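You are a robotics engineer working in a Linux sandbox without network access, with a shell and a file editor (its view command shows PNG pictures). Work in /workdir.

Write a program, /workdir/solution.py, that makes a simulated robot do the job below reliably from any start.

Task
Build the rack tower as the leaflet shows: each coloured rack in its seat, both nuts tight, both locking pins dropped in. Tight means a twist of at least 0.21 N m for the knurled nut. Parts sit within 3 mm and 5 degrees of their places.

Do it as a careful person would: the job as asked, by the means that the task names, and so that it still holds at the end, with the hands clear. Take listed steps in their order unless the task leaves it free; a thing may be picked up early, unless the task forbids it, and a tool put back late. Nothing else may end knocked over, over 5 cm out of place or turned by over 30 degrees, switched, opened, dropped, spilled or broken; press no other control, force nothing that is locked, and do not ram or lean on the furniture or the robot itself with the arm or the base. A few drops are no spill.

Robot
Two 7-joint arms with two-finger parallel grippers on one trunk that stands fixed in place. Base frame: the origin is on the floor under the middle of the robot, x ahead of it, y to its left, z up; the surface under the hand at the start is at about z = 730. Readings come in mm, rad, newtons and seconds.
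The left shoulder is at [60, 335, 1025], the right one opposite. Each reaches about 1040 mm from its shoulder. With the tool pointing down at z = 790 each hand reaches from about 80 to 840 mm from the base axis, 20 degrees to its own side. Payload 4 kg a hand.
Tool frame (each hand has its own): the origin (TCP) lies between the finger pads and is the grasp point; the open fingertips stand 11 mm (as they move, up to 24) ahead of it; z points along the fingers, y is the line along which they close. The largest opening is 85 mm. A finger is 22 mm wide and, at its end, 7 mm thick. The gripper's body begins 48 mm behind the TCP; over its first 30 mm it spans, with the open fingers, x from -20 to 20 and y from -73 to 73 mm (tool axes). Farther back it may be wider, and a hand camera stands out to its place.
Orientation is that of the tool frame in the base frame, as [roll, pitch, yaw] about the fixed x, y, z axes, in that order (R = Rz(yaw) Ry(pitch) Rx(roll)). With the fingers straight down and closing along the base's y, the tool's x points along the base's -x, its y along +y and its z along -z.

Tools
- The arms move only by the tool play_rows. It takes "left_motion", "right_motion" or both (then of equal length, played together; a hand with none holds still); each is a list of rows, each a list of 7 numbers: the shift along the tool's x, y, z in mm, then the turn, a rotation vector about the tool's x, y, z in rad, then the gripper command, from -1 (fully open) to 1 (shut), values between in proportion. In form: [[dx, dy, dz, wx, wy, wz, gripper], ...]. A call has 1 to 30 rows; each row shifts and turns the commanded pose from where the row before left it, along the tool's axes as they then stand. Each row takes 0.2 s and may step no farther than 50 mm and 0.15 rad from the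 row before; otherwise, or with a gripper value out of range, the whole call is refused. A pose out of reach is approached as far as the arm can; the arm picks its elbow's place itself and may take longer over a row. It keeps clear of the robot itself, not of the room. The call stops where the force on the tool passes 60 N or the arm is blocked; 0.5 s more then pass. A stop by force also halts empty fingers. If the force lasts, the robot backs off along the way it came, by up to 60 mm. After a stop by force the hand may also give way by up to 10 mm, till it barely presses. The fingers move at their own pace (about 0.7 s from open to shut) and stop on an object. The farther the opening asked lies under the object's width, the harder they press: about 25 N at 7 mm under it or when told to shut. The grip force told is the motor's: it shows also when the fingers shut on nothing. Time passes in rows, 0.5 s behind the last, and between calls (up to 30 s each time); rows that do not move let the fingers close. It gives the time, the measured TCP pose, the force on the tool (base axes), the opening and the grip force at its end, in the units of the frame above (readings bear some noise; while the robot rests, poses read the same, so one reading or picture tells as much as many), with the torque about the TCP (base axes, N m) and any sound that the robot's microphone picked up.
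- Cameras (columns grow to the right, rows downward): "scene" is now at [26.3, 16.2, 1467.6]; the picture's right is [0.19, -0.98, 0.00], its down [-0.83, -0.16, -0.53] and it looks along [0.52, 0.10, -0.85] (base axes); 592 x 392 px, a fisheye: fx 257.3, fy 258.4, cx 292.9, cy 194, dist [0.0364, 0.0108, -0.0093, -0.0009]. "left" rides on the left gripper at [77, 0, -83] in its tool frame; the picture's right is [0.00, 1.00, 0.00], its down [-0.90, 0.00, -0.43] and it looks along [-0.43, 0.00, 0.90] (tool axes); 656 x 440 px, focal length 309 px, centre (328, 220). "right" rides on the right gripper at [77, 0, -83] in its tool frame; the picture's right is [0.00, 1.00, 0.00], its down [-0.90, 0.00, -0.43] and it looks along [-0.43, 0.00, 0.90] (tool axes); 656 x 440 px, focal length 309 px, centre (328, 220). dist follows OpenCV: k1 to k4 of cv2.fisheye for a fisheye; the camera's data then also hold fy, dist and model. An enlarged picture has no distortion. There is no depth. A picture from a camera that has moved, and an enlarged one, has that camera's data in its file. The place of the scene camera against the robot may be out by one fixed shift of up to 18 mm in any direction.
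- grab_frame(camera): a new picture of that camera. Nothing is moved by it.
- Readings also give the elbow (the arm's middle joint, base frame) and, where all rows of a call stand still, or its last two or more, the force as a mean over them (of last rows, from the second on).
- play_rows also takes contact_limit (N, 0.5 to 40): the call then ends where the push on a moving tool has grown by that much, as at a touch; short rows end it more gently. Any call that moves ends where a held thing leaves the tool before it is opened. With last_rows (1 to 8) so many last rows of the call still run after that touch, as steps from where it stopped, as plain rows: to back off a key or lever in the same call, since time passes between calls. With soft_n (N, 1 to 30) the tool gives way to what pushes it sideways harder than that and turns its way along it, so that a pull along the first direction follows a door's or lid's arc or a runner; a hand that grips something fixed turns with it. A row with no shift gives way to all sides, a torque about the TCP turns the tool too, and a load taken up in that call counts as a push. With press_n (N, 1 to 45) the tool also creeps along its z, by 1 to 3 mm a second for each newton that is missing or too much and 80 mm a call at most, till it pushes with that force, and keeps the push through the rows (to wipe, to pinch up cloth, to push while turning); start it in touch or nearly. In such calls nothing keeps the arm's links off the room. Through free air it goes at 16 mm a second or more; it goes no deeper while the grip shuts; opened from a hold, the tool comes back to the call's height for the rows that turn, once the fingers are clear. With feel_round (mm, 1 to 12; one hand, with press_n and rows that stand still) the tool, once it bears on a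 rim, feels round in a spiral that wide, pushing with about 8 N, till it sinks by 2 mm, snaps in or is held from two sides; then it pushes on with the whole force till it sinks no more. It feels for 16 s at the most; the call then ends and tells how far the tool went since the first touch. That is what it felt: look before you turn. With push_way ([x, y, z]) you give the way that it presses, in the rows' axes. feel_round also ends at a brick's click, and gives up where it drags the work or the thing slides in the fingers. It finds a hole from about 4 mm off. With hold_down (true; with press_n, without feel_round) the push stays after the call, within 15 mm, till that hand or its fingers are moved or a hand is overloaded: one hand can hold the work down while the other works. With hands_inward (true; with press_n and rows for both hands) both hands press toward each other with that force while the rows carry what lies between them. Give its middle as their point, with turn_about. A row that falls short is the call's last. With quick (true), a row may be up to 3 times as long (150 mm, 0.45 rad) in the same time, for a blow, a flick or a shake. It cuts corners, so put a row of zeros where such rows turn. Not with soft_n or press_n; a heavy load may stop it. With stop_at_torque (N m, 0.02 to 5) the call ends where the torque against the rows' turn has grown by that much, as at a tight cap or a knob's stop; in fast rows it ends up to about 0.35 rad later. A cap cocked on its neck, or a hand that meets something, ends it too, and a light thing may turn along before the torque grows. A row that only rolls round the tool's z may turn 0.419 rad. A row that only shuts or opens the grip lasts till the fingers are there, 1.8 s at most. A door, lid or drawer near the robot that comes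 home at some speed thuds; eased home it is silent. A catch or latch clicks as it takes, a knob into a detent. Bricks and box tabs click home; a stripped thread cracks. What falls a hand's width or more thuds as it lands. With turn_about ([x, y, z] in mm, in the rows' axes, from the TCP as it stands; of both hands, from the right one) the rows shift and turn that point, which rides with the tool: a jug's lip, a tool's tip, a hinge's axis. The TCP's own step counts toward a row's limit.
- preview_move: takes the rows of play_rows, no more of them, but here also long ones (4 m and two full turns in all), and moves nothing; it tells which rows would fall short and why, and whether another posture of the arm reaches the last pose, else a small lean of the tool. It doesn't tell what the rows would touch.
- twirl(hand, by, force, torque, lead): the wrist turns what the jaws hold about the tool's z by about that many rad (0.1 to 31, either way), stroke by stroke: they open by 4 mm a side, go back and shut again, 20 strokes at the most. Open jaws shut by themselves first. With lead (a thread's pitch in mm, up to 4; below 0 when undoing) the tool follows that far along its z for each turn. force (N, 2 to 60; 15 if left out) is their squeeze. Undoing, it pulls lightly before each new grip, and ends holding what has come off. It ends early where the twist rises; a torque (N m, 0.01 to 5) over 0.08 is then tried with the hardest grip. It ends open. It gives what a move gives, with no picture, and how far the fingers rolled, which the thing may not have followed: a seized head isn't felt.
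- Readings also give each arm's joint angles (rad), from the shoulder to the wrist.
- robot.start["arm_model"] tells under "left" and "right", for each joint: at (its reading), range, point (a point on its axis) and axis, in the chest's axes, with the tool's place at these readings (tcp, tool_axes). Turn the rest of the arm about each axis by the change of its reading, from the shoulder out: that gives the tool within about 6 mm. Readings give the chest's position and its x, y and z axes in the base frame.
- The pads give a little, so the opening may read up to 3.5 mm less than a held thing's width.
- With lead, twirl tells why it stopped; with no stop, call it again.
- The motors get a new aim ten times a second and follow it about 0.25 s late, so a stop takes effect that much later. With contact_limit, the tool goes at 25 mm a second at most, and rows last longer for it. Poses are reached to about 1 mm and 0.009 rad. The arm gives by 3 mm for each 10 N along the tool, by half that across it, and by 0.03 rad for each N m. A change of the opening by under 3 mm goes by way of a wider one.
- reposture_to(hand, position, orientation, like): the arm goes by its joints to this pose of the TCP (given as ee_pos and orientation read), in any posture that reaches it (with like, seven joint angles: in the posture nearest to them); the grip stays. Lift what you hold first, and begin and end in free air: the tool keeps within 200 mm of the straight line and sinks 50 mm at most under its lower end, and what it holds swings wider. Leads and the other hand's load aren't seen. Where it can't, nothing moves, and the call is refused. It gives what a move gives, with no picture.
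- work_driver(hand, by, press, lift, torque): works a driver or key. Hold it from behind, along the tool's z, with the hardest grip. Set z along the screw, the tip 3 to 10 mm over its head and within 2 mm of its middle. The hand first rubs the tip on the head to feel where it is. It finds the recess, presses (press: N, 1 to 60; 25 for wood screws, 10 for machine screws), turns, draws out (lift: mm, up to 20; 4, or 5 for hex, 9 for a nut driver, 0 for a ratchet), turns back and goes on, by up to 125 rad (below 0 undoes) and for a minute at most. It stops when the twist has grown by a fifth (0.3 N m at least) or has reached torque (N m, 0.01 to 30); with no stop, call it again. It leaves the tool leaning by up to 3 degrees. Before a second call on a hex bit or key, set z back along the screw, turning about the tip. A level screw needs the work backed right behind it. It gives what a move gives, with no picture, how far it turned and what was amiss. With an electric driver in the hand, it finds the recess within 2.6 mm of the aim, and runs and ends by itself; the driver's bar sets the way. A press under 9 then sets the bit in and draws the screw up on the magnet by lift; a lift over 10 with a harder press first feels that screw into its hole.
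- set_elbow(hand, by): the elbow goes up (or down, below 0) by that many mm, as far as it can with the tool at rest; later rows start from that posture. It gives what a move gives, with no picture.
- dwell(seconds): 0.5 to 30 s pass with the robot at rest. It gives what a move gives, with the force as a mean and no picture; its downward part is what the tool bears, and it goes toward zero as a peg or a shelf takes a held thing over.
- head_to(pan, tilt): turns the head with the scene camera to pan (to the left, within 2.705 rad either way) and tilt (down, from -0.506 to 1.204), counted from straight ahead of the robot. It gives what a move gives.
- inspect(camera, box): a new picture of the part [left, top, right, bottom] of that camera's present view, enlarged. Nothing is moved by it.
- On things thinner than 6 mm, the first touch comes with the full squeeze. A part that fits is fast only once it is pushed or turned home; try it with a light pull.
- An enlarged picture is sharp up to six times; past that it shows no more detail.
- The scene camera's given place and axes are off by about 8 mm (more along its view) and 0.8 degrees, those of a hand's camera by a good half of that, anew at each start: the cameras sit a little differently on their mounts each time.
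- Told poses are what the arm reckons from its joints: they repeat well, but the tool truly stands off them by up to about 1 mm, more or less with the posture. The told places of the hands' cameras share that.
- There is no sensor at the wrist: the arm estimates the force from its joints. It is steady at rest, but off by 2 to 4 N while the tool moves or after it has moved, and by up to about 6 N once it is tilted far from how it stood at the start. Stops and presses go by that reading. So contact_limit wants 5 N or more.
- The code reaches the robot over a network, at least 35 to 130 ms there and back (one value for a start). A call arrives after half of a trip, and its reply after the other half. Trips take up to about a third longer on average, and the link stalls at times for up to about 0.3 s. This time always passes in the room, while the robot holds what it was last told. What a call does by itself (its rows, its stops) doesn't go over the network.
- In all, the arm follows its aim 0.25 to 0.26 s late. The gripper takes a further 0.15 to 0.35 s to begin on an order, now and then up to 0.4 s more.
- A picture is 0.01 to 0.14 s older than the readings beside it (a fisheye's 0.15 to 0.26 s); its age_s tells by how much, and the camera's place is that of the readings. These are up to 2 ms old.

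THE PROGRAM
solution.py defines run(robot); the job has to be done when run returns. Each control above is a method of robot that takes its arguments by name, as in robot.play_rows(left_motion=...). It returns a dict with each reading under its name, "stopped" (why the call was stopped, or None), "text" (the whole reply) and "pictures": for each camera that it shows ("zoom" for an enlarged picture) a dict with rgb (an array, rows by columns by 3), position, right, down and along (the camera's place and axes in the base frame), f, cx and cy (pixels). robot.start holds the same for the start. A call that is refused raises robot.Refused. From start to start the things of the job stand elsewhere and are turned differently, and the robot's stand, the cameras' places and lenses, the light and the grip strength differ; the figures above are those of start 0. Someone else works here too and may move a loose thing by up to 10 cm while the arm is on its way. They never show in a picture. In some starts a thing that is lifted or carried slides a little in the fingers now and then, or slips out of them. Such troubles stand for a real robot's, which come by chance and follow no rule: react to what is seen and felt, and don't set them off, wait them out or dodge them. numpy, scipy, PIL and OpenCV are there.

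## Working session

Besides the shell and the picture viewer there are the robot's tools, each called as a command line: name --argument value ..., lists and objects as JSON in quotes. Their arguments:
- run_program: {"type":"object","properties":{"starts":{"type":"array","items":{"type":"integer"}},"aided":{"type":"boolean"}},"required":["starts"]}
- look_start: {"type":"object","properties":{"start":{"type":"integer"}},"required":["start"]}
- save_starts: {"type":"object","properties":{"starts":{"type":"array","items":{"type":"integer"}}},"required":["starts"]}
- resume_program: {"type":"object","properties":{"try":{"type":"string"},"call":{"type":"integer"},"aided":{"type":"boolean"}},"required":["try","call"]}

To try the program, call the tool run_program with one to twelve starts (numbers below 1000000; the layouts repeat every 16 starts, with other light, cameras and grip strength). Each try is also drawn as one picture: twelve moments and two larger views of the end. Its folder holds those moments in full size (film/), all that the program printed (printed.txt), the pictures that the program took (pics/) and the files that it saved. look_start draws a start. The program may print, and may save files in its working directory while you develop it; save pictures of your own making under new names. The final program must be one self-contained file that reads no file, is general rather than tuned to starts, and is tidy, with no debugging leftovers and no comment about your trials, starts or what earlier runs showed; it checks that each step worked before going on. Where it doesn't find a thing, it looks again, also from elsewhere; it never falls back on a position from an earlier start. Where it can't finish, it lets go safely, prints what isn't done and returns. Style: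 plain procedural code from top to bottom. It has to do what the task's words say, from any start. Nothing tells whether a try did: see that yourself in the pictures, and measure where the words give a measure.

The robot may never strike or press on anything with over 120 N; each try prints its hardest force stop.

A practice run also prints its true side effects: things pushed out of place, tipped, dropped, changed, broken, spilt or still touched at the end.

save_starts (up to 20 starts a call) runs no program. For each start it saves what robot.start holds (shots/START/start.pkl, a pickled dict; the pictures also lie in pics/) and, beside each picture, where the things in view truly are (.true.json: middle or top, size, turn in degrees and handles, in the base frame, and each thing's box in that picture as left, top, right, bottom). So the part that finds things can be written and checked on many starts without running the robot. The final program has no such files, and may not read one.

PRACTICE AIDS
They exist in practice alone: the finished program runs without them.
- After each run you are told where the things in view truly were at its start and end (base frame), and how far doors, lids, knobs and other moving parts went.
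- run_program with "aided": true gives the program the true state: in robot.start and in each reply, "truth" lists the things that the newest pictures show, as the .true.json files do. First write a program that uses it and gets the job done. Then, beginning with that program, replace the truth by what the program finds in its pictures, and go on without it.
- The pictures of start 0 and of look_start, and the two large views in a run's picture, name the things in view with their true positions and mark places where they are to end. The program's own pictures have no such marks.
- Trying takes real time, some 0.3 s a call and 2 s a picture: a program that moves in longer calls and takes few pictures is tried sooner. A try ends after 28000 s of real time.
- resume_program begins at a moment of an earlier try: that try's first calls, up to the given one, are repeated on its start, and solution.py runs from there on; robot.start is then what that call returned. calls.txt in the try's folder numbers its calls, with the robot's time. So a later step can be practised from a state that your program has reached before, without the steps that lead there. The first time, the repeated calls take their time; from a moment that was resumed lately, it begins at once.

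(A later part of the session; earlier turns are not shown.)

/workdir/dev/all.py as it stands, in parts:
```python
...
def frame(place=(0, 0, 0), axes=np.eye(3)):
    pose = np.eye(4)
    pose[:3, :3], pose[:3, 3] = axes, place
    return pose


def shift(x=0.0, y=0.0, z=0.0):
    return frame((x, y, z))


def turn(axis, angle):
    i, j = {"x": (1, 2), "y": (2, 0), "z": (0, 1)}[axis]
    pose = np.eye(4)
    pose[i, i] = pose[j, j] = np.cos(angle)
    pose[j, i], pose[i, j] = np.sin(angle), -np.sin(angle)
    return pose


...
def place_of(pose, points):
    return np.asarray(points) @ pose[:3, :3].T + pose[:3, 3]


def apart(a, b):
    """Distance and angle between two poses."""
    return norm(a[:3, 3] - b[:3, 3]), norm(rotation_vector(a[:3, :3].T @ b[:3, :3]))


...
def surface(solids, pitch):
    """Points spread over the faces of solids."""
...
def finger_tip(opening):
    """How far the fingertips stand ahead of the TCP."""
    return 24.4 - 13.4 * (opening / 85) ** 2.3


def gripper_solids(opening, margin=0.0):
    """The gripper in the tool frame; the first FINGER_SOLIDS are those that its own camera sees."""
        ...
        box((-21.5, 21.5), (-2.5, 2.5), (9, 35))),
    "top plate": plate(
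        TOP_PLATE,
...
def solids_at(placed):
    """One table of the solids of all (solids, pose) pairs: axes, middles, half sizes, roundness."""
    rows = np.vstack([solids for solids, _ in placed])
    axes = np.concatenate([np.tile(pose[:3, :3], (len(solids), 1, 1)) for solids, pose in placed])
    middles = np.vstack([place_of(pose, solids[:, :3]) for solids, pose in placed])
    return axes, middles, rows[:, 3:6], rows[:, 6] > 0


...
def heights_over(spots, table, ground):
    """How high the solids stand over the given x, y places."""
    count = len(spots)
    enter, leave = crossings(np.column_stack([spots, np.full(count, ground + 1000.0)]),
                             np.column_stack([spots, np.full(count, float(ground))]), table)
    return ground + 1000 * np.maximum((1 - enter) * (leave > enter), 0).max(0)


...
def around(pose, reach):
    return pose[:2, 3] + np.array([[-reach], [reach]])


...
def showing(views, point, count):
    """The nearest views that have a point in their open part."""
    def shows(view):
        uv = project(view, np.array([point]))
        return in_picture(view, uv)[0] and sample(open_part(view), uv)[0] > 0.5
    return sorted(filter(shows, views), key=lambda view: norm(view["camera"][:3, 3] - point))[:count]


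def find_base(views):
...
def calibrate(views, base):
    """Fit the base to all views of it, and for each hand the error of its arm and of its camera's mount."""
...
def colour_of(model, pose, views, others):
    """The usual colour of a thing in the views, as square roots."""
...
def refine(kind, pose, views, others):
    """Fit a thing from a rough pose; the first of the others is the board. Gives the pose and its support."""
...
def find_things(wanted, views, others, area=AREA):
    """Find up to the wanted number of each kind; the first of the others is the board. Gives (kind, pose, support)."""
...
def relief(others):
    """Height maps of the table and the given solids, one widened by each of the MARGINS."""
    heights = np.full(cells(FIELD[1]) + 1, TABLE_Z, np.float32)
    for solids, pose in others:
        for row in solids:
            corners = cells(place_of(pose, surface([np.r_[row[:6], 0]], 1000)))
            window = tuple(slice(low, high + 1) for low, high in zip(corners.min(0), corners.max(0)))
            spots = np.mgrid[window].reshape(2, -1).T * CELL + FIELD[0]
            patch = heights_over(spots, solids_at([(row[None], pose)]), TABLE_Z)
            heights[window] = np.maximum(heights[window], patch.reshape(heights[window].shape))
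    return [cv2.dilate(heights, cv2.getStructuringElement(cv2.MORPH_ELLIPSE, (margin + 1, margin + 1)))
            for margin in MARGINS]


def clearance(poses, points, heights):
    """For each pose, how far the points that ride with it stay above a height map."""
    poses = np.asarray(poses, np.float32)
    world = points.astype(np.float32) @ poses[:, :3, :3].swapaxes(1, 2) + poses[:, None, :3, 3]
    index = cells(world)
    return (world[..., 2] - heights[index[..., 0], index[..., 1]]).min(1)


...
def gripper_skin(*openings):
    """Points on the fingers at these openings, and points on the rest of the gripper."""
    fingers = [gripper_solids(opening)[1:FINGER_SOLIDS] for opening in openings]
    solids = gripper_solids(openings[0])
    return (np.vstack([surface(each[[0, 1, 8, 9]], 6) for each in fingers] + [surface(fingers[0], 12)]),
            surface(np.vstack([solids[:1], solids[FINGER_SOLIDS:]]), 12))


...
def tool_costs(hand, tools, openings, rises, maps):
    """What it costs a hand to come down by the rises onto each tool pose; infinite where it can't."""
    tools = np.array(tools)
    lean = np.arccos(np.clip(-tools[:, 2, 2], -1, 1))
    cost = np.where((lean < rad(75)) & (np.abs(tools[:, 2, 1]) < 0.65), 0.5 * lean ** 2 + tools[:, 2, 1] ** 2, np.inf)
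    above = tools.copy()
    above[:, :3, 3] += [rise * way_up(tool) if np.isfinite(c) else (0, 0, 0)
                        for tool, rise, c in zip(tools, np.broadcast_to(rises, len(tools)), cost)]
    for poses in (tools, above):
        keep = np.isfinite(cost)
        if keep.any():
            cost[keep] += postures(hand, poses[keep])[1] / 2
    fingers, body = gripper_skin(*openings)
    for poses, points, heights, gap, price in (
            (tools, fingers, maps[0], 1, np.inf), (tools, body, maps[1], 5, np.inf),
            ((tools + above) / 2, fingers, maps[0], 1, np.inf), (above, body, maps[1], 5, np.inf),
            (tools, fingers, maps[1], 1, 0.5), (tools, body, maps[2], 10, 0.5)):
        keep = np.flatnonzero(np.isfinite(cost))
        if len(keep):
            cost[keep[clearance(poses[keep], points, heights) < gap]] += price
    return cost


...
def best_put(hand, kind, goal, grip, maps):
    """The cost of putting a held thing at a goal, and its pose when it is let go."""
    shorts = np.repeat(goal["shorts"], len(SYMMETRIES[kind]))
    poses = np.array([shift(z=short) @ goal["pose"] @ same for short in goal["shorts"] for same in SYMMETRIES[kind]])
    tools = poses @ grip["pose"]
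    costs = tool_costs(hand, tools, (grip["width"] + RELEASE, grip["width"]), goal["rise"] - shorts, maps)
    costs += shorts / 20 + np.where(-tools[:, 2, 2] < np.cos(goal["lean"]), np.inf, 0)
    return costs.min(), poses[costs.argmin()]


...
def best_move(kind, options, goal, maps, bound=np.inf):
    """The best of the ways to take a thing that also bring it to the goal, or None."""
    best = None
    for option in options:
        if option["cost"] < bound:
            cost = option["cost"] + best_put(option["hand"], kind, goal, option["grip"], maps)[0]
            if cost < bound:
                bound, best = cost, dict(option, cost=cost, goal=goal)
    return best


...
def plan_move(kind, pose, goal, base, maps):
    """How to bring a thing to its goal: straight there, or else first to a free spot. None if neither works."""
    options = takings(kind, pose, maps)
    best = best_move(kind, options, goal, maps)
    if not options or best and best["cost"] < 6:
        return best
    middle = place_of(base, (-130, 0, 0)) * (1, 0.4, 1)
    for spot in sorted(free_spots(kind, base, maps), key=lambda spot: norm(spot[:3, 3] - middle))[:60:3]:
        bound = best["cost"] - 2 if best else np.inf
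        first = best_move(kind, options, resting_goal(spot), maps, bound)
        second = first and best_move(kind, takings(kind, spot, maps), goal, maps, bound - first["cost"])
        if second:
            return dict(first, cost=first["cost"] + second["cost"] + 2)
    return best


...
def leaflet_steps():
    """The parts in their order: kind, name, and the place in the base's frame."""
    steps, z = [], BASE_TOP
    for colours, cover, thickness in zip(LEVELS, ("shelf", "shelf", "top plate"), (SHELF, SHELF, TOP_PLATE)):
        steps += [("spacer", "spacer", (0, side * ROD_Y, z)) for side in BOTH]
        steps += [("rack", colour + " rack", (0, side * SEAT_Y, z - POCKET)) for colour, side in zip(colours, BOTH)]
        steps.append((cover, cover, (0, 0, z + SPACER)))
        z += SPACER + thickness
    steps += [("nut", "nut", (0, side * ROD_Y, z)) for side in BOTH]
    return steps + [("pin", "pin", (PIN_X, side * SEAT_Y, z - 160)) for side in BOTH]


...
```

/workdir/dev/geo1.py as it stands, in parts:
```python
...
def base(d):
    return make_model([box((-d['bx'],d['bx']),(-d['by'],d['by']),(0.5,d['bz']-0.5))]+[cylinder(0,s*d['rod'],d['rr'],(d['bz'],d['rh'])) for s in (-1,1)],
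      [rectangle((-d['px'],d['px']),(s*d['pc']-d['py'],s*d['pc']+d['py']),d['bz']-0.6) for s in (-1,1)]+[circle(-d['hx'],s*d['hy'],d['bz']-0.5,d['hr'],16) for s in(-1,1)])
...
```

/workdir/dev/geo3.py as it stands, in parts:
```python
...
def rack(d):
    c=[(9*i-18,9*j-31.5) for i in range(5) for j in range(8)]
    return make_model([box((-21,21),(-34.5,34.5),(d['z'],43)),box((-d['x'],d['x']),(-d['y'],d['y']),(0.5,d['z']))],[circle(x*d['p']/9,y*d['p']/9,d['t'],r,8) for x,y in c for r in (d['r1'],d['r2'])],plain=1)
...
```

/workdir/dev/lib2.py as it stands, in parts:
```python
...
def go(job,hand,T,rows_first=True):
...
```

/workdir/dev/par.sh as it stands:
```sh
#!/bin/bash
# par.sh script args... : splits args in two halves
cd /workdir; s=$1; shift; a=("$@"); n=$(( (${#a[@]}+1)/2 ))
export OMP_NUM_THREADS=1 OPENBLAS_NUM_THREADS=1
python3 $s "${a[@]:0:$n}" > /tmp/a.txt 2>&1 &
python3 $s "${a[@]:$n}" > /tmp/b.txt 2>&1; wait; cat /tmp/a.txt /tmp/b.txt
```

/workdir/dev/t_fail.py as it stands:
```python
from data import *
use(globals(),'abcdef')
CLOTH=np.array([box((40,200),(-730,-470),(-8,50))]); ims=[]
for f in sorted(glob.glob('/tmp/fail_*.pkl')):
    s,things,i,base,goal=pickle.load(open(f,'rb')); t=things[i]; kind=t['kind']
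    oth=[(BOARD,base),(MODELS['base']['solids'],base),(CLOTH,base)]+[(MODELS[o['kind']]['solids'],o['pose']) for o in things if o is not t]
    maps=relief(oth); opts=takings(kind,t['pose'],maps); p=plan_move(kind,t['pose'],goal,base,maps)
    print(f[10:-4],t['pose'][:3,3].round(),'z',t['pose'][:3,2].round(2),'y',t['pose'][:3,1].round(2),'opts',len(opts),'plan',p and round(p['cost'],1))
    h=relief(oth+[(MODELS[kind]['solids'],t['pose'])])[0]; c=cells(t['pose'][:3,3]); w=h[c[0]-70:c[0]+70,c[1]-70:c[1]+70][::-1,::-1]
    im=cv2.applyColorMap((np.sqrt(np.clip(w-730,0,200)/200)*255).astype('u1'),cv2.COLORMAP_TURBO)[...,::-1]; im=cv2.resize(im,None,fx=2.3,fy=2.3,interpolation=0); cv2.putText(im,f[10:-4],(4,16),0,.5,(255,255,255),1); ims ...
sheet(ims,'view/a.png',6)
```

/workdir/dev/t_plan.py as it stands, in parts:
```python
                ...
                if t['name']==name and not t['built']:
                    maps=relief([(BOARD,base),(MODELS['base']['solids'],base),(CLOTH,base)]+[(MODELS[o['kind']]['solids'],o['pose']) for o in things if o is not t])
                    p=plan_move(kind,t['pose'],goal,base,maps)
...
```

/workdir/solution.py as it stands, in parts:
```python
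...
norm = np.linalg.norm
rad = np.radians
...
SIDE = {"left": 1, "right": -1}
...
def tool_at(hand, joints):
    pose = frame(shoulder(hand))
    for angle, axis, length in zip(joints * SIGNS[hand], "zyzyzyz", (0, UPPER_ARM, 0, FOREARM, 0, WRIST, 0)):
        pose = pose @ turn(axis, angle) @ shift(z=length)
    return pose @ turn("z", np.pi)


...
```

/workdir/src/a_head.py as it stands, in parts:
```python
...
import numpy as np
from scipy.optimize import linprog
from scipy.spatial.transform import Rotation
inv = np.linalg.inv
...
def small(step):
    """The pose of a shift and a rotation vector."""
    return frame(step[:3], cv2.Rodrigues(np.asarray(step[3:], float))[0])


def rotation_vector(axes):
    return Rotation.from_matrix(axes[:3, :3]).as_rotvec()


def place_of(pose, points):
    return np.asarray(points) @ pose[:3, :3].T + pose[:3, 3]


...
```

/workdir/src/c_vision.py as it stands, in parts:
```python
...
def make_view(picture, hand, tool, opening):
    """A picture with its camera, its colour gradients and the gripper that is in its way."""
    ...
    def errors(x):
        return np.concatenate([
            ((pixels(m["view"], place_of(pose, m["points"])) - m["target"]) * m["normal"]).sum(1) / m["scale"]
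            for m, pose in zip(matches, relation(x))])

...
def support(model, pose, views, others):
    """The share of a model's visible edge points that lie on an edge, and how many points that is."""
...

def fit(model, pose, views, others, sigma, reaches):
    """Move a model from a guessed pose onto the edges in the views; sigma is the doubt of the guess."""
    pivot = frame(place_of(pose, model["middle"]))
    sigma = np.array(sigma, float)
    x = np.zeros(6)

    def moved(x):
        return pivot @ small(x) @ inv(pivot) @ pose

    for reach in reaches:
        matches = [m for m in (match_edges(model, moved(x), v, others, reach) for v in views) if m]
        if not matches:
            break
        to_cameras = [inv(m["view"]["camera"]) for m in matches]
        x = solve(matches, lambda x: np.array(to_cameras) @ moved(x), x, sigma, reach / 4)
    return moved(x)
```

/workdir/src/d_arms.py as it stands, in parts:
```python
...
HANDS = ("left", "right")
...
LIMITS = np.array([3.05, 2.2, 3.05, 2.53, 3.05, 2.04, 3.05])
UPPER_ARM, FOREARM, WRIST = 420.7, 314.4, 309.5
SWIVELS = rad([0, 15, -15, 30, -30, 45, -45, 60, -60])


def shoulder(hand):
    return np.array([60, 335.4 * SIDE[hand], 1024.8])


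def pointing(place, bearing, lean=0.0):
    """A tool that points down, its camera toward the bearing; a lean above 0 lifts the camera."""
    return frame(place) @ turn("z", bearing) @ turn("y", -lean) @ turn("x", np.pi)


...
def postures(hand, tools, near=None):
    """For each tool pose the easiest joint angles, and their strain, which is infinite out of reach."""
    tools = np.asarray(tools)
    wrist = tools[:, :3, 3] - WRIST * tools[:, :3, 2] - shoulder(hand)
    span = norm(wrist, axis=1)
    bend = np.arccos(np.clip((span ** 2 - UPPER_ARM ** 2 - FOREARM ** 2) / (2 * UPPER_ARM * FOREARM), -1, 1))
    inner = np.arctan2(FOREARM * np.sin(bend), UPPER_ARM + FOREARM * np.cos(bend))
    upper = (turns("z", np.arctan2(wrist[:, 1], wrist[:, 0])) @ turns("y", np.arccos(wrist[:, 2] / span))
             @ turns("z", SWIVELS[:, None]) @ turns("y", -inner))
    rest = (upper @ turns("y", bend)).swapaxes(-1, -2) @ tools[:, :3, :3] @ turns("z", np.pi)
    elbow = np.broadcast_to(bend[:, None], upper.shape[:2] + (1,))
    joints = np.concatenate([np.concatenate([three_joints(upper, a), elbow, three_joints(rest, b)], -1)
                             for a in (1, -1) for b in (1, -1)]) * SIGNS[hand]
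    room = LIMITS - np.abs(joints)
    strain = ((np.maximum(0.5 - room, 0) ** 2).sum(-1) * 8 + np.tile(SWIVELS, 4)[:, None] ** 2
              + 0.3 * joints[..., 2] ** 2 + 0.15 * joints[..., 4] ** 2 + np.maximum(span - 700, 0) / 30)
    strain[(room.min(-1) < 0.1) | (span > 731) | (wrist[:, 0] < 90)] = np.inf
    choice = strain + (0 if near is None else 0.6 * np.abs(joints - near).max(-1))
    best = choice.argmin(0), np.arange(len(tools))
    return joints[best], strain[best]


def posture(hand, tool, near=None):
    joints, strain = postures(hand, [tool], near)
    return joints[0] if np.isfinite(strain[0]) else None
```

```bash
cd /workdir; python3 - <<'E'
s=open('src/d_arms.py').read()
s=s.replace('''def posture(hand, tool, near=None):''','''def within_reach(hand, tool):
    """A tool pose, drawn level toward the shoulder if the arm would be stretched too far."""
    wrist = tool[:3, 3] - WRIST * tool[:3, 2] - shoulder(hand)
    share = np.sqrt(max(EASY_SPAN ** 2 - wrist[2] ** 2, 0)) / norm(wrist[:2])
    return shift(*min(share - 1, 0) * wrist[:2]) @ tool


def posture(hand, tool, near=None):''')
s=s.replace("UPPER_ARM, FOREARM, WRIST = 420.7, 314.4, 309.5\n","UPPER_ARM, FOREARM, WRIST = 420.7, 314.4, 309.5\nFULL_SPAN, EASY_SPAN = 731, 724\n").replace("(span > 731)","(span > FULL_SPAN)")
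open('src/d_arms.py','w').write(s)
E
cat > src/f_plan.py <<'E'
# ------------------------------------------------------------------ room to move

FIELD = np.array([[-200, -1000], [1300, 1000]])
MARGINS = (2, 6, 12, 26)
LIFT, HOVER, RELEASE = 35, 70, 10


def cells(points):
    index = np.rint((points[..., :2] - FIELD[0]) / CELL).astype(int)
    return np.clip(index, 0, ((FIELD[1] - FIELD[0]) / CELL).astype(int) - 1)


def relief(others):
    """Height maps of the table and the given solids, one widened by each of the MARGINS."""
    heights = np.full(cells(FIELD[1]) + 1, TABLE_Z, np.float32)
    for solids, pose in others:
        for row in solids:
            corners = cells(place_of(pose, surface([np.r_[row[:6], 0]], 1000)))
            window = tuple(slice(low, high + 1) for low, high in zip(corners.min(0), corners.max(0)))
            spots = np.mgrid[window].reshape(2, -1).T * CELL + FIELD[0]
            patch = heights_over(spots, solids_at([(row[None], pose)]), TABLE_Z)
            heights[window] = np.maximum(heights[window], patch.reshape(heights[window].shape))
    return [cv2.dilate(heights, cv2.getStructuringElement(cv2.MORPH_ELLIPSE, (margin + 1, margin + 1)))
            for margin in MARGINS]


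def clearance(poses, points, heights):
    """For each pose, how far the points that ride with it stay above a height map."""
    poses = np.asarray(poses, np.float32)
    world = points.astype(np.float32) @ poses[:, :3, :3].swapaxes(1, 2) + poses[:, None, :3, 3]
    index = cells(world)
    return (world[..., 2] - heights[index[..., 0], index[..., 1]]).min(1)


@cache
def gripper_skin(*openings):
    """Points on the fingers at these openings, and points on the rest of the gripper."""
    fingers = [gripper_solids(opening)[1:FINGER_SOLIDS] for opening in openings]
    solids = gripper_solids(openings[0])
    return (np.vstack([surface(each[[0, 1, 8, 9]], 6) for each in fingers] + [surface(fingers[0], 12)]),
            surface(np.vstack([solids[:1], solids[FINGER_SOLIDS:]]), 12))


def raised(tool, rise):
    """A tool pose moved upward along its finger pads."""
    up = np.array([0, 0, 1]) - tool[2, 1] * tool[:3, 1]
    return frame(rise * up / (norm(up) + 1e-9)) @ tool


def tool_costs(hand, tools, openings, rises, maps):
    """What it costs a hand to come down by the rises onto each tool pose; infinite where it can't."""
    lean = np.arccos(np.clip(-tools[:, 2, 2], -1, 1))
    cost = np.where((lean < rad(75)) & (np.abs(tools[:, 2, 1]) < 0.65), 0.5 * lean ** 2 + tools[:, 2, 1] ** 2, np.inf)
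    above = np.array([raised(tool, rise) for tool, rise in zip(tools, np.broadcast_to(rises, len(tools)))])
    for poses in (tools, above):
        keep = np.isfinite(cost)
        if keep.any():
            cost[keep] += postures(hand, poses[keep])[1] / 2
    fingers, body = gripper_skin(*openings)
    for poses, points, heights, gap, price in (
            (tools, fingers, maps[0], 0.8, np.inf), (tools, body, maps[1], 5, np.inf),
            (above, fingers, maps[0], 0.8, np.inf), (above, body, maps[1], 5, np.inf),
            (tools, fingers, maps[1], 0.8, 0.5), (tools, body, maps[2], 10, 0.5), (tools, body, maps[0], 45, 0.2)):
        keep = np.flatnonzero(np.isfinite(cost))
        if len(keep):
            cost[keep[clearance(poses[keep], points, heights) < gap]] += price
    return cost


# ------------------------------------------------------------------ grips and plans

def grips(cost, width, gap, bearings, leans, low, inset=10.0, offsets=(0,), rolls=(0,), axes=UPRIGHT):
    """Tool poses in a part's frame, with the fingertips down to the height low and inset past what they hold.

    A grip that costs ROUGH or more serves only to bring the part to a better place.
    """
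    tip, found = finger_tip(width), []
    for bearing, lean, offset, roll in product(rad(bearings), rad(leans), offsets, rad(rolls)):
        across = np.sign(lean) * (11 - inset)
        height = low + inset * np.cos(lean) + (11 + abs(across)) * abs(np.sin(lean))
        pose = axes @ pointing((0, offset, height), bearing, lean) @ turn("x", roll) @ shift(-across, 0, inset - tip)
        found.append({"cost": cost + abs(offset) / 50 + 3 * abs(roll), "pose": pose, "width": width,
                      "opening": min(width + 2 * gap, 85)})
    return found


ROUGH = 2
ON_ITS_SIDE = shift(z=SPACER / 2) @ turn("x", np.pi / 2)
GRIPS = {
    "rack": (grips(0, 53, 11, [90], [0, 12, -12, 25, -25], 7, offsets=(0, 10, -10))
             + grips(1, 53, 5, [90], [0, 15, -15, 35, -35], 8, offsets=(0, 11, -11, 24, -24))
             + grips(1.5, 53, 7, [90], [0, 15, -15], 13, offsets=(0, 11, -11))
             + grips(2, 53, 16, [90], [0, 15, -15, 30, -30], 13, rolls=(10, -10))
             + grips(2, 53, 16, [90], [0, 15, -15, 30, -30], 18, rolls=(19, -19))),
    "shelf": (grips(0, 5, 11, [0, 180], [0, 15, -15, 30, -30], 12)
              + grips(2, 5, 14, [0, 180], [0, 20, -20], 18, rolls=(12, -12, 24, -24))),
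    "top plate": (grips(0, 10, 11, [90, -90], [0, 15, -15, 30, -30], 17)
                  + grips(2, 10, 12, [90, -90], [0, 20, -20], 21, rolls=(12, -12, 24, -24))),
    "spacer": (grips(0, 20, 11, [0], [0, 15, 25, 55, 68, -42], 14)
               + grips(0.4, 20, 10, [0], [55, 68, -42, -55], 10, inset=5.4)
               + grips(1.2, 20, 5, [0], [0, 25, 55, 68, -42], 16, inset=7)
               + grips(1.5, 20, 5, [0], [55, 68, -42, -55], 10, inset=5.4)
               + grips(2, SPACER, 9, [0], [0, 20, -20, 35, -35], -7.5, inset=5, axes=ON_ITS_SIDE)),
    "nut": (grips(0, 29.4, 10, [0], [0], 3) + grips(1, 29.4, 5, [0], [0], 7)
            + grips(2, 29.4, 8, [0], [20, -20, 35, -35, 50, -50], 2, inset=8)
            + grips(2.5, 29.4, 6, [0], [0, 20, -20], 9, inset=5)),
    "pin": grips(0, 15, 10, [0], [0, 12, 24], 162) + grips(1, 15, 8, [0], [55, 68], 161.5, inset=4.4)}

SPINS = [turn("z", angle) for angle in rad(np.arange(0, 360, 15))]
SYMMETRIES = {"rack": SPINS[::12], "shelf": SPINS[:1], "top plate": SPINS[:1], "nut": SPINS, "pin": SPINS,
              "spacer": SPINS + [shift(z=SPACER) @ turn("x", np.pi) @ spin for spin in SPINS]}


def takings(kind, pose, maps):
    """Every hand and grip that can take a thing, with the turn of its pose that suits it; the cheapest first."""
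    found, poses = [], pose @ np.array(SYMMETRIES[kind])
    for hand, grip in product(HANDS, GRIPS[kind]):
        costs = tool_costs(hand, poses @ grip["pose"], (grip["opening"], grip["width"]), LIFT, maps)
        if np.isfinite(costs.min()):
            found.append({"cost": costs.min() + grip["cost"], "hand": hand, "grip": grip, "pose": poses[costs.argmin()]})
    return sorted(found, key=lambda taking: taking["cost"])


def best_put(hand, kind, goal, grip, maps, near=None):
    """The cost of putting a held thing at a goal, and its pose when it is let go."""
    shorts = np.repeat(goal["shorts"], len(SYMMETRIES[kind]))
    poses = np.array([shift(z=short) @ goal["pose"] @ same for short in goal["shorts"] for same in SYMMETRIES[kind]])
    tools = poses @ grip["pose"]
    costs = tool_costs(hand, tools, (grip["width"] + RELEASE, grip["width"]), goal["rise"] - shorts, maps) + shorts / 20
    if near is not None:
        costs += [0.1 * apart(near, tool)[1] for tool in tools]
    return costs.min(), poses[costs.argmin()]


def best_move(kind, options, goal, maps, bound=np.inf):
    """The best of the ways to take a thing that also bring it to the goal, or None."""
    best = None
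    for option in options:
        if option["cost"] < bound and not (goal["seat"] and option["grip"]["cost"] >= ROUGH):
            cost = option["cost"] + best_put(option["hand"], kind, goal, option["grip"], maps)[0]
            if cost < bound:
                bound, best = cost, dict(option, cost=cost, goal=goal)
    return best


def free_spots(kind, base, maps):
    """Goals on the mat, with room around them, where a thing can be put down for a while; the handiest first."""
    spots = []
    for rank, (lie, _, _, yaws) in enumerate(LIES[kind]):
        places = [(x, y, yaw) for x in range(MAT_X[0] + 27, MAT_X[1], 25) for y in range(-375, 376, 25)
                  for yaw in range(0, max(yaws) + 1, 45)]
        poses = base @ np.array([shift(x, y) @ turn("z", rad(yaw)) for x, y, yaw in places])
        sole = place_of(lie, MODELS[kind]["skin"][::3]) * (1, 1, 0)
        free = (clearance(poses, sole, maps[2]) > -1) & (clearance(poses, sole, 2 * base[2, 3] - maps[0]) > -1)
        crowded = clearance(poses, sole, maps[3]) < -10
        spots += [(abs(pose[1, 3] - 0.3 * base[1, 3]) + 2 * abs(pose[0, 3] - 450) + 200 * tight + 100 * rank, pose @ lie)
                  for pose, good, tight in zip(poses, free, crowded) if good]
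    return [{"pose": pose, "rise": LIFT, "shorts": [0], "seat": False} for _, pose in sorted(spots, key=lambda s: s[0])]


def plan_move(kind, pose, goal, base, maps):
    """How to bring a thing to its goal: straight there, or else first to a free spot. None if neither works."""
    options = takings(kind, pose, maps)
    best = best_move(kind, options, goal, maps)
    if not options or best and best["cost"] < 5:
        return best
    tried = []
    for spot in free_spots(kind, base, maps):
        if len(tried) < 40 and all(apart(spot["pose"], other)[0] / 80 + apart(spot["pose"], other)[1] > 0.7
                                   for other in tried):
            tried.append(spot["pose"])
            bound = best["cost"] - 1 if best else np.inf
            first = best_move(kind, options, spot, maps, bound)
            second = first and best_move(kind, takings(kind, spot["pose"], maps), goal, maps, bound - first["cost"])
            if second:
                best = dict(first, cost=first["cost"] + second["cost"] + 1)
                if best["cost"] < options[0]["cost"] + 3.5:
                    break
    return best


# ------------------------------------------------------------------ the leaflet's steps

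LEVELS = (("blue", "red"), ("yellow", "green"), ("white", "pink"))


def leaflet_steps():
    """The parts in their order: kind, name, and the place in the base's frame."""
    steps, z = [], BASE_TOP
    for colours, cover, thickness in zip(LEVELS, ("shelf", "shelf", "top plate"), (SHELF, SHELF, TOP_PLATE)):
        steps += [("spacer", "spacer", (0, side * ROD_Y, z)) for side in BOTH]
        steps += [("rack", colour + " rack", (0, side * SEAT_Y, z - POCKET)) for colour, side in zip(colours, BOTH)]
        steps.append((cover, cover, (0, 0, z + SPACER)))
        z += SPACER + thickness
    steps += [("nut", "nut", (0, side * ROD_Y, z)) for side in BOTH]
    return steps + [("pin", "pin", (PIN_X, side * SEAT_Y, z - 160)) for side in BOTH]


def seat_goal(kind, place, base):
    """A seat in the tower: how high a part must rise to be clear of it, and how far short it may be let go."""
    return {"pose": base @ shift(*place), "rise": {"rack": 25, "pin": 172}.get(kind, ROD_TOP + 12 - place[2]),
            "shorts": [0, 12, 24, 36] if kind == "spacer" else [0], "seat": True}


E
sed -i 's/,(CLOTH,base)\]/]/' dev/t_plan.py dev/t_fail.py; rm /tmp/fail_*; time dev/par.sh dev/t_plan.py 0 1 2 3 4 5 6 7 8 9 10 11 12 13 14 15 | sed -E 's/ [a-z]{2}[LR][01]\.[0-9](\/[0-9]+)?//g'
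```

```text
0: 3s
1: spR2.4/25 nuL3.3> 3s
2: nuL3.1> 3s
3: 3s
4: spR2.4/55 4s
5: blR2.7 nuR4.5> 3s
6: spL3.0/68 spR3.3/68 nuL3.5> 4s
7: spL2.1/68 toL2.0> 3s
8: 3s
9:> whR5.2>> piR2.0 4s
10: spR4.6/90> 5s
11: spR2.2/68 spR2.7/68 toL4.7> 5s
12: 3s
13: 3s
14: 3s
15: spL3.0/68 4s
real	0m30.572s
user	0m57.402s
sys	0m0.771s
```

```bash
cd /workdir; python3 - <<'E'
s=open('src/c_vision.py').read()
s=s.replace('''def fit(model, pose, views, others, sigma, reaches):
    """Move a model from a guessed pose onto the edges in the views; sigma is the doubt of the guess."""
    pivot = frame(place_of(pose, model["middle"]))
''','''def fit(model, pose, views, others, sigma, reaches, pivot=None):
    """Move a model from a guessed pose onto the edges in the views; sigma is the guess's doubt about the pivot."""
    if pivot is None:
        pivot = frame(place_of(pose, model["middle"]))
''')
open('src/c_vision.py','w').write(s)
s=open('src/a_head.py').read()
s=s.replace("from scipy.optimize import linprog","from scipy.optimize import linear_sum_assignment, linprog")
s=s.replace('''def place_of(pose''','''def step_of(pose):
    return np.r_[pose[:3, 3], rotation_vector(pose)]


def place_of(pose''')
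open('src/a_head.py','w').write(s)
E
cat > src/g_move.py <<'E'
# ------------------------------------------------------------------ moving and looking

CAMERA = shift(77, 0, -83) @ turn("y", rad(-25.5))


def tool_of(job, hand):
    axes = Rotation.from_euler("xyz", job.now[hand + "_orientation"]).as_matrix()
    return job.errors[hand][0] @ frame(job.now[hand + "_ee_pos"], axes)


def joints_of(job, hand):
    return np.array(job.now[hand + "_joint angles"])


def width_of(job, hand):
    return job.now[hand + "_gripper_width"]


def scene(job, without=None):
    """The solids of all that is known to stand on the table, the board first."""
    return job.fixed + [(MODELS[thing["kind"]]["solids"], thing["pose"]) for thing in job.things
                        if thing is not without and thing["state"] != "held"]


def rows_through(job, hand, poses):
    rows, start = [], tool_of(job, hand)
    for goal in poses:
        distance, angle = apart(start, goal)
        count = int(max(1, np.ceil(distance / 49), np.ceil(angle / 0.148)))
        way, spin = (goal[:3, 3] - start[:3, 3]) / count, rotation_vector(inv(start) @ goal) / count
        for _ in range(count):
            row = np.r_[way @ start[:3, :3], spin]
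            start = start @ small(row)
            rows.append([*map(float, row), 1 - 2 * job.opening[hand] / 85])
    return rows


def play(job, hand, rows, **options):
    """Play rows; gives why they were stopped, or None."""
    for first in range(0, len(rows), 30):
        job.now = job.robot.play_rows(**{hand + "_motion": rows[first:first + 30]}, **options)
        if job.now["stopped"]:
            return job.now["stopped"]
    return None


def move(job, hand, *poses, **options):
    return play(job, hand, rows_through(job, hand, poses), **options)


def set_fingers(job, hand, opening):
    job.opening[hand] = opening
    play(job, hand, [[0.0] * 6 + [1 - 2 * opening / 85]])


def route(job, hand, goal):
    """Tool poses that follow an even turn of the joints to the goal, lifted over all that is in the way."""
    now = joints_of(job, hand)
    change = posture(hand, goal, now) - now
    error = step_of(inv(tool_at(hand, now)) @ tool_of(job, hand))

    def path(count):
        return [tool_at(hand, now + share * change) @ small((1 - share) * error) for share in np.linspace(0, 1, count + 1)]

    fine = path(20)
    poses = path(int(np.ceil(20 * max(max(np.divide(apart(a, b), (44, 0.135))) for a, b in zip(fine, fine[1:])) + 0.01)))
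    points = list(gripper_skin(5 * round(max(job.opening[hand], width_of(job, hand)) / 5)))
    if job.held and job.held["hand"] == hand:
        points.append(place_of(job.held["pose"], MODELS[job.held["thing"]["kind"]]["skin"]))
    heights = relief(scene(job))[3]
    for _ in range(3):
        need = np.pad(np.maximum(20 - clearance(poses, np.vstack(points), heights), 0), 1)
        hump = np.minimum(np.maximum.accumulate(need)[2:], np.maximum.accumulate(need[::-1])[:1:-1])
        poses = [within_reach(hand, shift(z=rise) @ pose) if rise else pose for rise, pose in zip(hump, poses)]
    return poses[int(apart(poses[0], fine[0])[0] < 1):] + [goal] * (apart(poses[-1], goal)[0] > 1)


def change_posture(job, hand, goal):
    """Go by the joints, high above everything, to a place over the goal."""
    def aloft(tool):
        return within_reach(hand, shift(z=max(ALOFT + 140 * bool(job.held) - tool[2, 3], 0)) @ tool)

    move(job, hand, shift(z=40) @ tool_of(job, hand), aloft(tool_of(job, hand)))
    told = inv(job.errors[hand][0]) @ aloft(goal)
    job.now = job.robot.reposture_to(hand=hand, position=told[:3, 3].tolist(),
                                     orientation=Rotation.from_matrix(told[:3, :3]).as_euler("xyz").tolist(),
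                                     like=posture(hand, goal).tolist())


ALOFT = 1100


def travel(job, hand, goal):
    """Bring a hand through free air to a pose. Gives whether it got there."""
    other = HANDS[hand == "left"]
    if apart(tool_of(job, other), parking(other))[0] > 30 and apart(goal, parking(hand))[0] > 0:
        park(job, other)
    for _ in range(6):
        rows = rows_through(job, hand, route(job, hand, goal))
        if any("fall short" in key for key in job.robot.preview_move(**{hand + "_motion": rows[:30]})):
            change_posture(job, hand, goal)
        elif play(job, hand, rows[:30]):
            return False
        distance, angle = apart(tool_of(job, hand), goal)
        if distance < 8 and angle < 0.05:
            return True
    return False


def parking(hand):
    return pointing((330, 520 * SIDE[hand], 1120), rad(20 * SIDE[hand]))


def park(job, hand):
    return travel(job, hand, parking(hand))


def look(job, hand):
    job.now = job.robot.dwell(seconds=0.5)
    picture = job.robot.grab_frame(camera=hand)["pictures"][hand]
    return corrected(job, make_view(picture, hand, tool_of(job, hand), width_of(job, hand)))


def corrected(job, view):
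    """A view with the errors of its arm and its camera's mount taken out."""
    offset, mount = job.errors[view["hand"]]
    view.pop("open", None)
    return dict(view, camera=offset @ view["told"] @ mount)


def look_at(job, hand, target, wishes):
    """Views of a point, as near as the arm can get to each wish: bearing (None: straight on), lean and distance."""
    views, maps = [], relief(scene(job))
    straight = np.arctan2(*(target - shoulder(hand))[1::-1])
    job.opening[hand] = 85
    for swing, lean, distance in wishes:
        options = list(product((1, 0.6, 0.3), (0, 10, -10, 20, -20, 35), (0, 60, 120)))
        tools = []
        for share, more, farther in options:
            tool = pointing((0, 0, 0), 0 if swing is None else straight + share * rad(swing), rad(lean + more))
            tools.append(frame(target - place_of(tool @ CAMERA, (0, 0, distance + farther))) @ tool)
        costs = tool_costs(hand, np.array(tools), (85,), 0, maps[2:] + maps[3:])
        costs += [2 - 2 * share + abs(more) / 10 + farther / 40 for share, more, farther in options]
        if np.isfinite(costs.min()) and travel(job, hand, tools[costs.argmin()]):
            views.append(look(job, hand))
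    return views


E
cat > src/h_job.py <<'E'
# ------------------------------------------------------------------ keeping stock

KIT = {"leaflet": 1, "shelf": 2, "top plate": 1, "rack": 6, "spacer": 6, "nut": 2, "pin": 2}
HOLDER = [shift(x, -406, 4) for x in (24, 84)]
UNKNOWN = (np.array([box((420, 1200), (-700, 800), (TABLE_Z, 935))]), UPRIGHT)


def middle_of(thing):
    return place_of(thing["pose"], MODELS[thing["kind"]]["middle"])


def forget(job, thing):
    job.things = [other for other in job.things if other is not thing]


def sweep(job, hand):
    """Views of one hand's half of the table."""
    spots = ((350, 130), (560, 130), (770, 130), (770, 420), (560, 420), (350, 420))
    return [view for x, y in spots for view in
            look_at(job, hand, np.array([x, 50 + SIDE[hand] * y, TABLE_Z]), [(None, 24, 410)])]


def take_stock(job, views, area=AREA):
    """Forget the loose things that the views don't bear out, and look in the area for all that are missing."""
    for thing in [thing for thing in job.things if thing["state"] == "loose"]:
        share, count = support(MODELS[thing["kind"]], thing["pose"], showing(views, middle_of(thing), 4), scene(job, thing))
        if count > 40 and share < 0.4:
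            forget(job, thing)
    for slot in job.base @ np.array(HOLDER):
        if not any(thing["kind"] == "pin" and apart(thing["pose"], slot)[0] < 20 for thing in job.things):
            pose, share = refine("pin", slot, views, scene(job))
            if share > 0.45:
                job.things.append({"kind": "pin", "name": "pin", "pose": pose, "state": "loose"})
    missing = {kind: count - sum(thing["kind"] == kind for thing in job.things) for kind, count in KIT.items()}
    found = [{"kind": kind, "name": kind, "pose": pose, "state": "loose"}
             for kind, pose, _ in find_things(missing, views, scene(job), area)]
    racks = [thing for thing in found if thing["kind"] == "rack"]
    names = [name for name in COLOURS if all(thing["name"] != name + " rack" for thing in job.things)]
    if racks:
        tones = [colour_of(MODELS["rack"], rack["pose"], showing(views, middle_of(rack), 6), scene(job)) for rack in racks]
        gaps = np.array([[norm(tone / tone.max() - COLOURS[name]) for name in names] for tone in tones])
        for row, column in zip(*linear_sum_assignment(gaps)):
            racks[row]["name"] = names[column] + " rack"
    job.things += found


def first_survey(job):
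    """Find the base, measure the cameras against it and take stock. Gives whether that worked."""
    views, base = [], None
    for hand in HANDS * 2:
        views += sweep(job, hand)
        base = find_base(views) if base is None else base
        if base is not None:
            views += look_at(job, hand, place_of(base, (0, 0, 50)), [
                (90 * SIDE[hand], 10, 330), (0, 50, 330), (0, 0, 350), (-90 * SIDE[hand], 10, 330)])
            measured = calibrate(views, base) if views[0]["hand"] != hand or len(views) > 20 else None
            if measured:
                job.base, job.errors = measured
                job.fixed = [(BOARD, job.base), (MODELS["base"]["solids"], job.base)]
                take_stock(job, [corrected(job, view) for view in views])
                return True
    return False


def look_around(job, hand, place):
    """Take stock anew near a place."""
    target = np.r_[place[:2], TABLE_Z + 20]
    take_stock(job, look_at(job, hand, target, [(0, 25, 330), (60, 5, 330), (0, 45, 330)]), around(frame(target), 190))


def look_everywhere(job):
    take_stock(job, sweep(job, "left") + sweep(job, "right"))


# ------------------------------------------------------------------ taking and putting

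def track(job, thing, view, sigma=(4, 4, 1, 0.02, 0.02, 0.08), reaches=(6, 4, 3, 2, 1.5, 1)):
    """A thing's pose as a close view shows it, and its support."""
    model, others = MODELS[thing["kind"]], scene(job, thing)
    pose = fit(model, thing["pose"], [view], others, sigma, reaches)
    return pose, support(model, pose, [view], others)[0]


def holding(job):
    return width_of(job, job.held["hand"]) > max(job.held["grip"]["width"] - 6, 0.6)


def take(job, thing, plan):
    """Look closely at a thing, grip it and lift it. Gives whether it is in the hand."""
    hand, grip = plan["hand"], plan["grip"]
    thing["pose"] = plan["pose"]
    job.opening[hand] = grip["opening"]
    if not travel(job, hand, within_reach(hand, raised(thing["pose"] @ grip["pose"], HOVER))):
        return False
    pose, share = track(job, thing, look(job, hand))
    if share < 0.45:
        forget(job, thing)
        look_around(job, hand, middle_of(thing))
        return False
    distance, angle = apart(pose, thing["pose"])
    thing["pose"] = pose
    if distance > 6 or angle > 0.15:
        return False
    tool = pose @ grip["pose"]
    stopped = move(job, hand, raised(tool, LIFT), tool, contact_limit=12)
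    if not stopped or apart(tool_of(job, hand), tool)[0] < 3:
        set_fingers(job, hand, 0)
        in_tool = inv(tool_of(job, hand)) @ pose
        job.held = {"thing": thing, "hand": hand, "grip": grip, "pose": inv(grip["pose"])}
        if holding(job) and width_of(job, hand) < grip["width"] + (12 if grip["cost"] >= ROUGH else 2):
            thing["state"] = "held"
            move(job, hand, shift(z=LIFT + 15 * (thing["kind"] == "pin")) @ tool_of(job, hand))
            return True
        job.held = None
        set_fingers(job, hand, grip["opening"])
    move(job, hand, raised(tool_of(job, hand), LIFT))
    look_around(job, hand, middle_of(thing))
    return False


def in_hand(job, view):
    """The pose of the held thing in the tool frame as a view shows it, and its support."""
    model, tool = MODELS[job.held["thing"]["kind"]], view["tool"]
    pivot = tool @ shift(z=14)
    best = None
    for slides in ([(0, 0, 0)], product((-7, 0, 7), (-7, 0, 7), (-0.24, -0.12, 0, 0.12, 0.24))):
        for x, z, angle in slides:
            guess = pivot @ shift(x, 0, z) @ turn("y", angle) @ inv(pivot) @ tool @ job.held["pose"]
            pose = fit(model, guess, [view], [], (2, 0.4, 2, 0.008, 0.04, 0.008), (4, 3, 2, 1.5, 1, 0.7), pivot)
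            share = support(model, pose, [view], [])[0]
            if not best or share > best[1] + 0.03:
                best = inv(tool) @ pose, share
        if best[1] > 0.55:
            break
    return best


def carrier_of(job, kind, goal):
    """The part of the tower that has the seat of a goal."""
    plates = [thing for thing in job.things if thing["state"] == "built" and thing["kind"] in ("shelf", "top plate")]
    return plates[-1] if plates and kind in ("rack", "pin") else None


def seat_error(job, kind, goal, view):
    """The shift that brings a goal onto its seat as a view shows it."""
    carrier = carrier_of(job, kind, goal)
    model = MODELS[carrier["kind"] if carrier else "base"]
    meant = carrier["goal"] if carrier else job.base
    others = [entry for entry in scene(job, carrier) if entry[0] is not model["solids"] or carrier]
    others.append((MODELS[kind]["solids"], view["tool"] @ job.held["pose"]))
    guess = carrier["pose"] if carrier else job.base
    pose = fit(model, guess, [view], others, (0.7, 0.7, 0.3, 1e-4, 1e-4, 0.003 if carrier else 1e-4), (2.5, 1.5, 1))
    seat = place_of(pose @ inv(meant), goal["pose"][:3, 3])
    return shift(*(seat - goal["pose"][:3, 3])[:2])


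def line_up(job, goal):
    """Hold the thing over its goal, checked by the camera. Gives the pose that it is to be let go in, or None."""
    held = job.held
    hand, kind = held["hand"], held["thing"]["kind"]
    maps, error, seen = relief(scene(job)), UPRIGHT, False
    for _ in range(5):
        grip = dict(held["grip"], pose=inv(held["pose"]))
        cost, aim = best_put(hand, kind, goal, grip, maps, tool_of(job, hand))
        if not np.isfinite(cost):
            return None
        aim = error @ aim
        above = shift(z=goal["rise"] - (middle_of(dict(held["thing"], pose=aim))
                                        - middle_of(dict(held["thing"], pose=goal["pose"])))[2]) @ aim @ grip["pose"]
        distance, angle = apart(tool_of(job, hand), above)
        if distance < 12 and angle < 0.15:
            move(job, hand, above)
        elif not travel(job, hand, above):
            return None
        if not holding(job):
            return None
        if seen and distance < 3 and angle < 0.04:
            return aim
        view = look(job, hand)
        held["pose"], share = in_hand(job, view)
        seen = True
        if goal["seat"]:
            error = seat_error(job, kind, goal, view)
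    return None


def height_left(job, aim):
    """How far the held thing still is above its aim."""
    middle = MODELS[job.held["thing"]["kind"]]["middle"]
    return (place_of(tool_of(job, job.held["hand"]) @ job.held["pose"], middle) - place_of(aim, middle))[2]


def screw_down(job, hand):
    """Turn the held nut down its rod. Gives whether it got tight."""
    for _ in range(5):
        job.now = job.robot.twirl(hand=hand, by=31, lead=1.25, torque=0.32)
        print(job.now["text"][:600])
        if "torque" in str(job.now["stopped"]) or "twist" in job.now["text"]:
            return True
    return False


def put(job, goal):
    """Lower the held thing onto its goal and let go. Gives whether it is there."""
    hand, thing, grip = job.held["hand"], job.held["thing"], job.held["grip"]
    for attempt in range(4):
        aim = line_up(job, goal)
        if aim is None:
            return False
        above = tool_of(job, hand)
        move(job, hand, shift(z=-1.5) @ aim @ inv(job.held["pose"]), contact_limit=10)
        left = height_left(job, aim)
        if not holding(job):
            return False
        if left < (15 if thing["kind"] == "nut" or not goal["seat"] else 2.5):
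            break
        move(job, hand, above)
    else:
        return False
    if thing["kind"] == "nut" and goal["seat"]:
        screw_down(job, hand)
    set_fingers(job, hand, grip["width"] + RELEASE)
    job.held = None
    thing.update(pose=goal["pose"], state="loose")
    move(job, hand, within_reach(hand, shift(z=max(above[2, 3] - tool_of(job, hand)[2, 3], 50)
                                               if thing["kind"] != "pin" else 50) @ tool_of(job, hand)))
    pose, share = track(job, thing, look(job, hand), (2, 2, 1, 0.02, 0.02, 0.03))
    thing["pose"] = pose
    if goal["seat"]:
        thing.update(state="built", goal=goal["pose"])
    return True


def build(job, kind, name, place):
    """Bring a part to its seat. Gives whether that worked."""
    goal = seat_goal(kind, place, job.base)
    for _ in range(10):
        plans = []
        for thing in job.things:
            if thing["name"] == name and thing["state"] == "loose":
                plan = plan_move(kind, thing["pose"], goal, job.base, relief(scene(job, thing)))
                plans += [(plan, thing)] if plan else []
        if not plans:
            look_everywhere(job)
            continue
        plan, thing = min(plans, key=lambda entry: entry[0]["cost"])
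        if take(job, thing, plan):
            if not put(job, plan["goal"]):
                return False
            if thing["state"] == "built":
                return True
    return False


def run(robot):
    job = SimpleNamespace(robot=robot, now=robot.start, errors={hand: (UPRIGHT, UPRIGHT) for hand in HANDS},
                          opening=dict.fromkeys(HANDS, 85), base=None, fixed=[UNKNOWN], things=[], held=None)
    if first_survey(job):
        for step in leaflet_steps():
            if not build(job, *step):
                print("Not done:", step)
                return
    for hand in HANDS:
        park(job, hand)
E
cat > dev/debug.py <<'E'


# ---- practice only
import pickle, time, traceback, os
from PIL import Image
np.set_printoptions(precision=2, suppress=True, linewidth=200)
_L = open('log.txt', 'w'); _S = SimpleNamespace(n=0, job=None, truth=[], calls=0)
def _log(*a): print(f"{_S.job.now['time']:.0f}" if _S.job else '', *a, file=_L, flush=True)
def _d(a, b): s = step_of(inv(a) @ b); return np.r_[s[:3], np.degrees(s[3:])].round(1)
def _w(a, b): return np.r_[b[:3, 3] - a[:3, 3], np.degrees(rotation_vector(b @ inv(a)))].round(1)
class _Spy:
    def __init__(s, r): s.r = r; s.start = r.start; s.Refused = r.Refused
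    def __getattr__(s, k):
        def f(**kw):
            try: o = getattr(s.r, k)(**kw)
            except s.r.Refused as e: _log('REFUSED', k, str(e)[:300]); raise
            _S.calls += 1
            if k == 'grab_frame': _S.pic = o['pictures'][kw['camera']]; _S.truth = o.get('truth', [])
            elif k == 'preview_move':
                if any('fall short' in x for x in o): _log('PREVIEW', o['text'][:300].replace('\n', ' '))
            elif k != 'dwell':
                h = kw.get('hand') or ('left' if 'left_motion' in kw else 'right')
                opt = {a: b for a, b in kw.items() if 'motion' not in a and a not in ('position', 'orientation', 'like')}
                snd = [x for x in o['text'].split('\n') if 'sound' in x.lower() or 'hear' in x.lower()]
                if opt or o['stopped'] or snd: _log('  #%d' % _S.calls, k, opt, 'F', np.array(o[h + '_wrist_force']), 'w', o[h + '_gripper_width'], o['stopped'] or '', *snd)
                if k not in ('play_rows', 'reposture_to') or 'press_n' in kw: _log('   TEXT', ' | '.join(x for x in o['text'].split('\n') if not x.startswith(('left_', 'right_', 'chest', 'head', 'time')))[:700])
            return o
        return f
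def _wrap(name, after):
    inner = globals()[name]
    def outer(*a, **k):
        t = time.process_time(); r = inner(*a, **k); after(r, time.process_time() - t, *a, **k); return r
    globals()[name] = outer
def _look(v, dt, job, hand):
    _S.n += 1; p = dict(_S.pic); p['reading'] = {a: b for a, b in job.now.items() if a not in ('pictures', 'text')}; p.pop('rgb')
    Image.fromarray(_S.pic['rgb']).save(f'v{_S.n:03}.png', compress_level=1)
    p.update(camera=v['camera'], tool=v['tool'], truth=_S.truth, state=_state(job)); pickle.dump(p, open(f'v{_S.n:03}.pkl', 'wb'))
def _state(job): return {k: v for k, v in vars(job).items() if k not in ('robot', 'now')}
def _true(kind, pose):
    mid = place_of(pose, MODELS[kind]['middle']); T = [t for t in _S.truth if kind in t['name']]
    if not T: return ''
    t = min(T, key=lambda t: norm(mid - t['centre'])); return f"true{(t['centre'] - mid).round(0)} tilt {t['tilt']}"
_wrap('look', _look)
_wrap('track', lambda r, dt, job, thing, *a, **k: _log(f' v{_S.n} track', thing['name'], thing['pose'][:3, 3].round(), _w(thing['pose'], r[0]), f'sup {r[1]:.2f}', _true(thing['kind'], r[0])))
_wrap('in_hand', lambda r, dt, job, view: _log(f' v{_S.n} in_hand', _w(shift(z=-14) @ job.held['pose'] @ inv(job.held['pose']) @ shift(z=14), shift(z=-14) @ r[0] @ inv(job.held['pose']) @ shift(z=14)), f'sup {r[1]:.2f} {dt:.1f}s', _true(job.held['thing']['kind'], view['tool'] @ r[0])))
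_wrap('seat_error', lambda r, dt, *a: _log('  seat', r[:3, 3].round(2)))
_wrap('height_left', lambda r, dt, job, aim: _log('  left', round(r, 1), 'off', _w(aim, tool_of(job, job.held['hand']) @ job.held['pose'])))
_wrap('travel', lambda r, dt, job, hand, goal: (not r or abs(joints_of(job, hand) - posture(hand, goal, joints_of(job, hand))).max() > 0.8) and _log('  travel', hand, r, goal[:3, 3].round(), _w(goal, tool_of(job, hand)), joints_of(job, hand)))
_wrap('take_stock', lambda r, dt, job, views, *a: _log('STOCK', len(views), 'views', f'{dt:.0f}s', {k: n - sum(t['kind'] == k for t in job.things) for k, n in KIT.items() if n != sum(t['kind'] == k for t in job.things)}))
_take, _build, _run, _first = take, build, run, first_survey
def take(job, thing, plan):
    g = plan['grip']; _log('take', thing['name'], thing['pose'][:3, 3].round(), plan['hand'], f"cost {plan['cost']:.1f}", 'lean', np.degrees(rotation_vector(g['pose'] @ turn('x', np.pi))).round(), 'seat' if plan['goal']['seat'] else f"relay {plan['goal']['pose'][:3, 3].round()}")
    r = _take(job, thing, plan); _log('  took', r, 'w', width_of(job, plan['hand'])); return r
def build(job, *step):
    _S.step += 1
    if _S.step <= RESUME.get('step', 0): return True
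    if _S.step > RESUME.get('last', 99): return False
    _log(f'== step {_S.step} call {_S.calls}', step); pickle.dump(_state(job), open(f'step{_S.step}.pkl', 'wb')); return _build(job, *step)
def first_survey(job):
    _S.job = job; _S.step = 0
    if RESUME.get('state'):
        vars(job).update(pickle.loads(RESUME['state'])); job.fixed = [(BOARD, job.base), (MODELS['base']['solids'], job.base)]; return True
    r = _first(job); _log('base', r and job.base[:3, 3], r and [step_of(e[0])[:3] for e in job.errors.values()]); return r
def run(robot):
    try: _run(_Spy(robot))
    except Exception: _log(traceback.format_exc()); print(traceback.format_exc()[-600:])
    _log('END cpu', round(time.process_time()), 'calls', _S.calls, 'views', _S.n)
E
cat > dev/mk.py <<'E'
import sys,glob
# mk.py [final] | [last=N] [from=runs/xxx step=N]
a=dict(x.split('=') for x in sys.argv[1:] if '=' in x); src=''.join(open(f).read() for f in sorted(glob.glob('/workdir/src/*.py')))
if 'final' not in sys.argv:
    R={}
    if 'last' in a: R['last']=int(a['last'])
    if 'from' in a:
        R['state']=open(f"{a['from']}/step{a['step']}.pkl",'rb').read(); R['step']=int(a['step'])-1
        print([l for l in open(a['from']+'/log.txt') if f"== step {a['step']} " in l])
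    src+=f'\nRESUME={R!r}\n'+open('/workdir/dev/debug.py').read()
open('/workdir/solution.py','w').write(src); compile(src,'solution.py','exec')
E
python3 dev/mk.py last=5; python3 -m pyflakes solution.py 2>/dev/null | head
```

```text
(no output)
```

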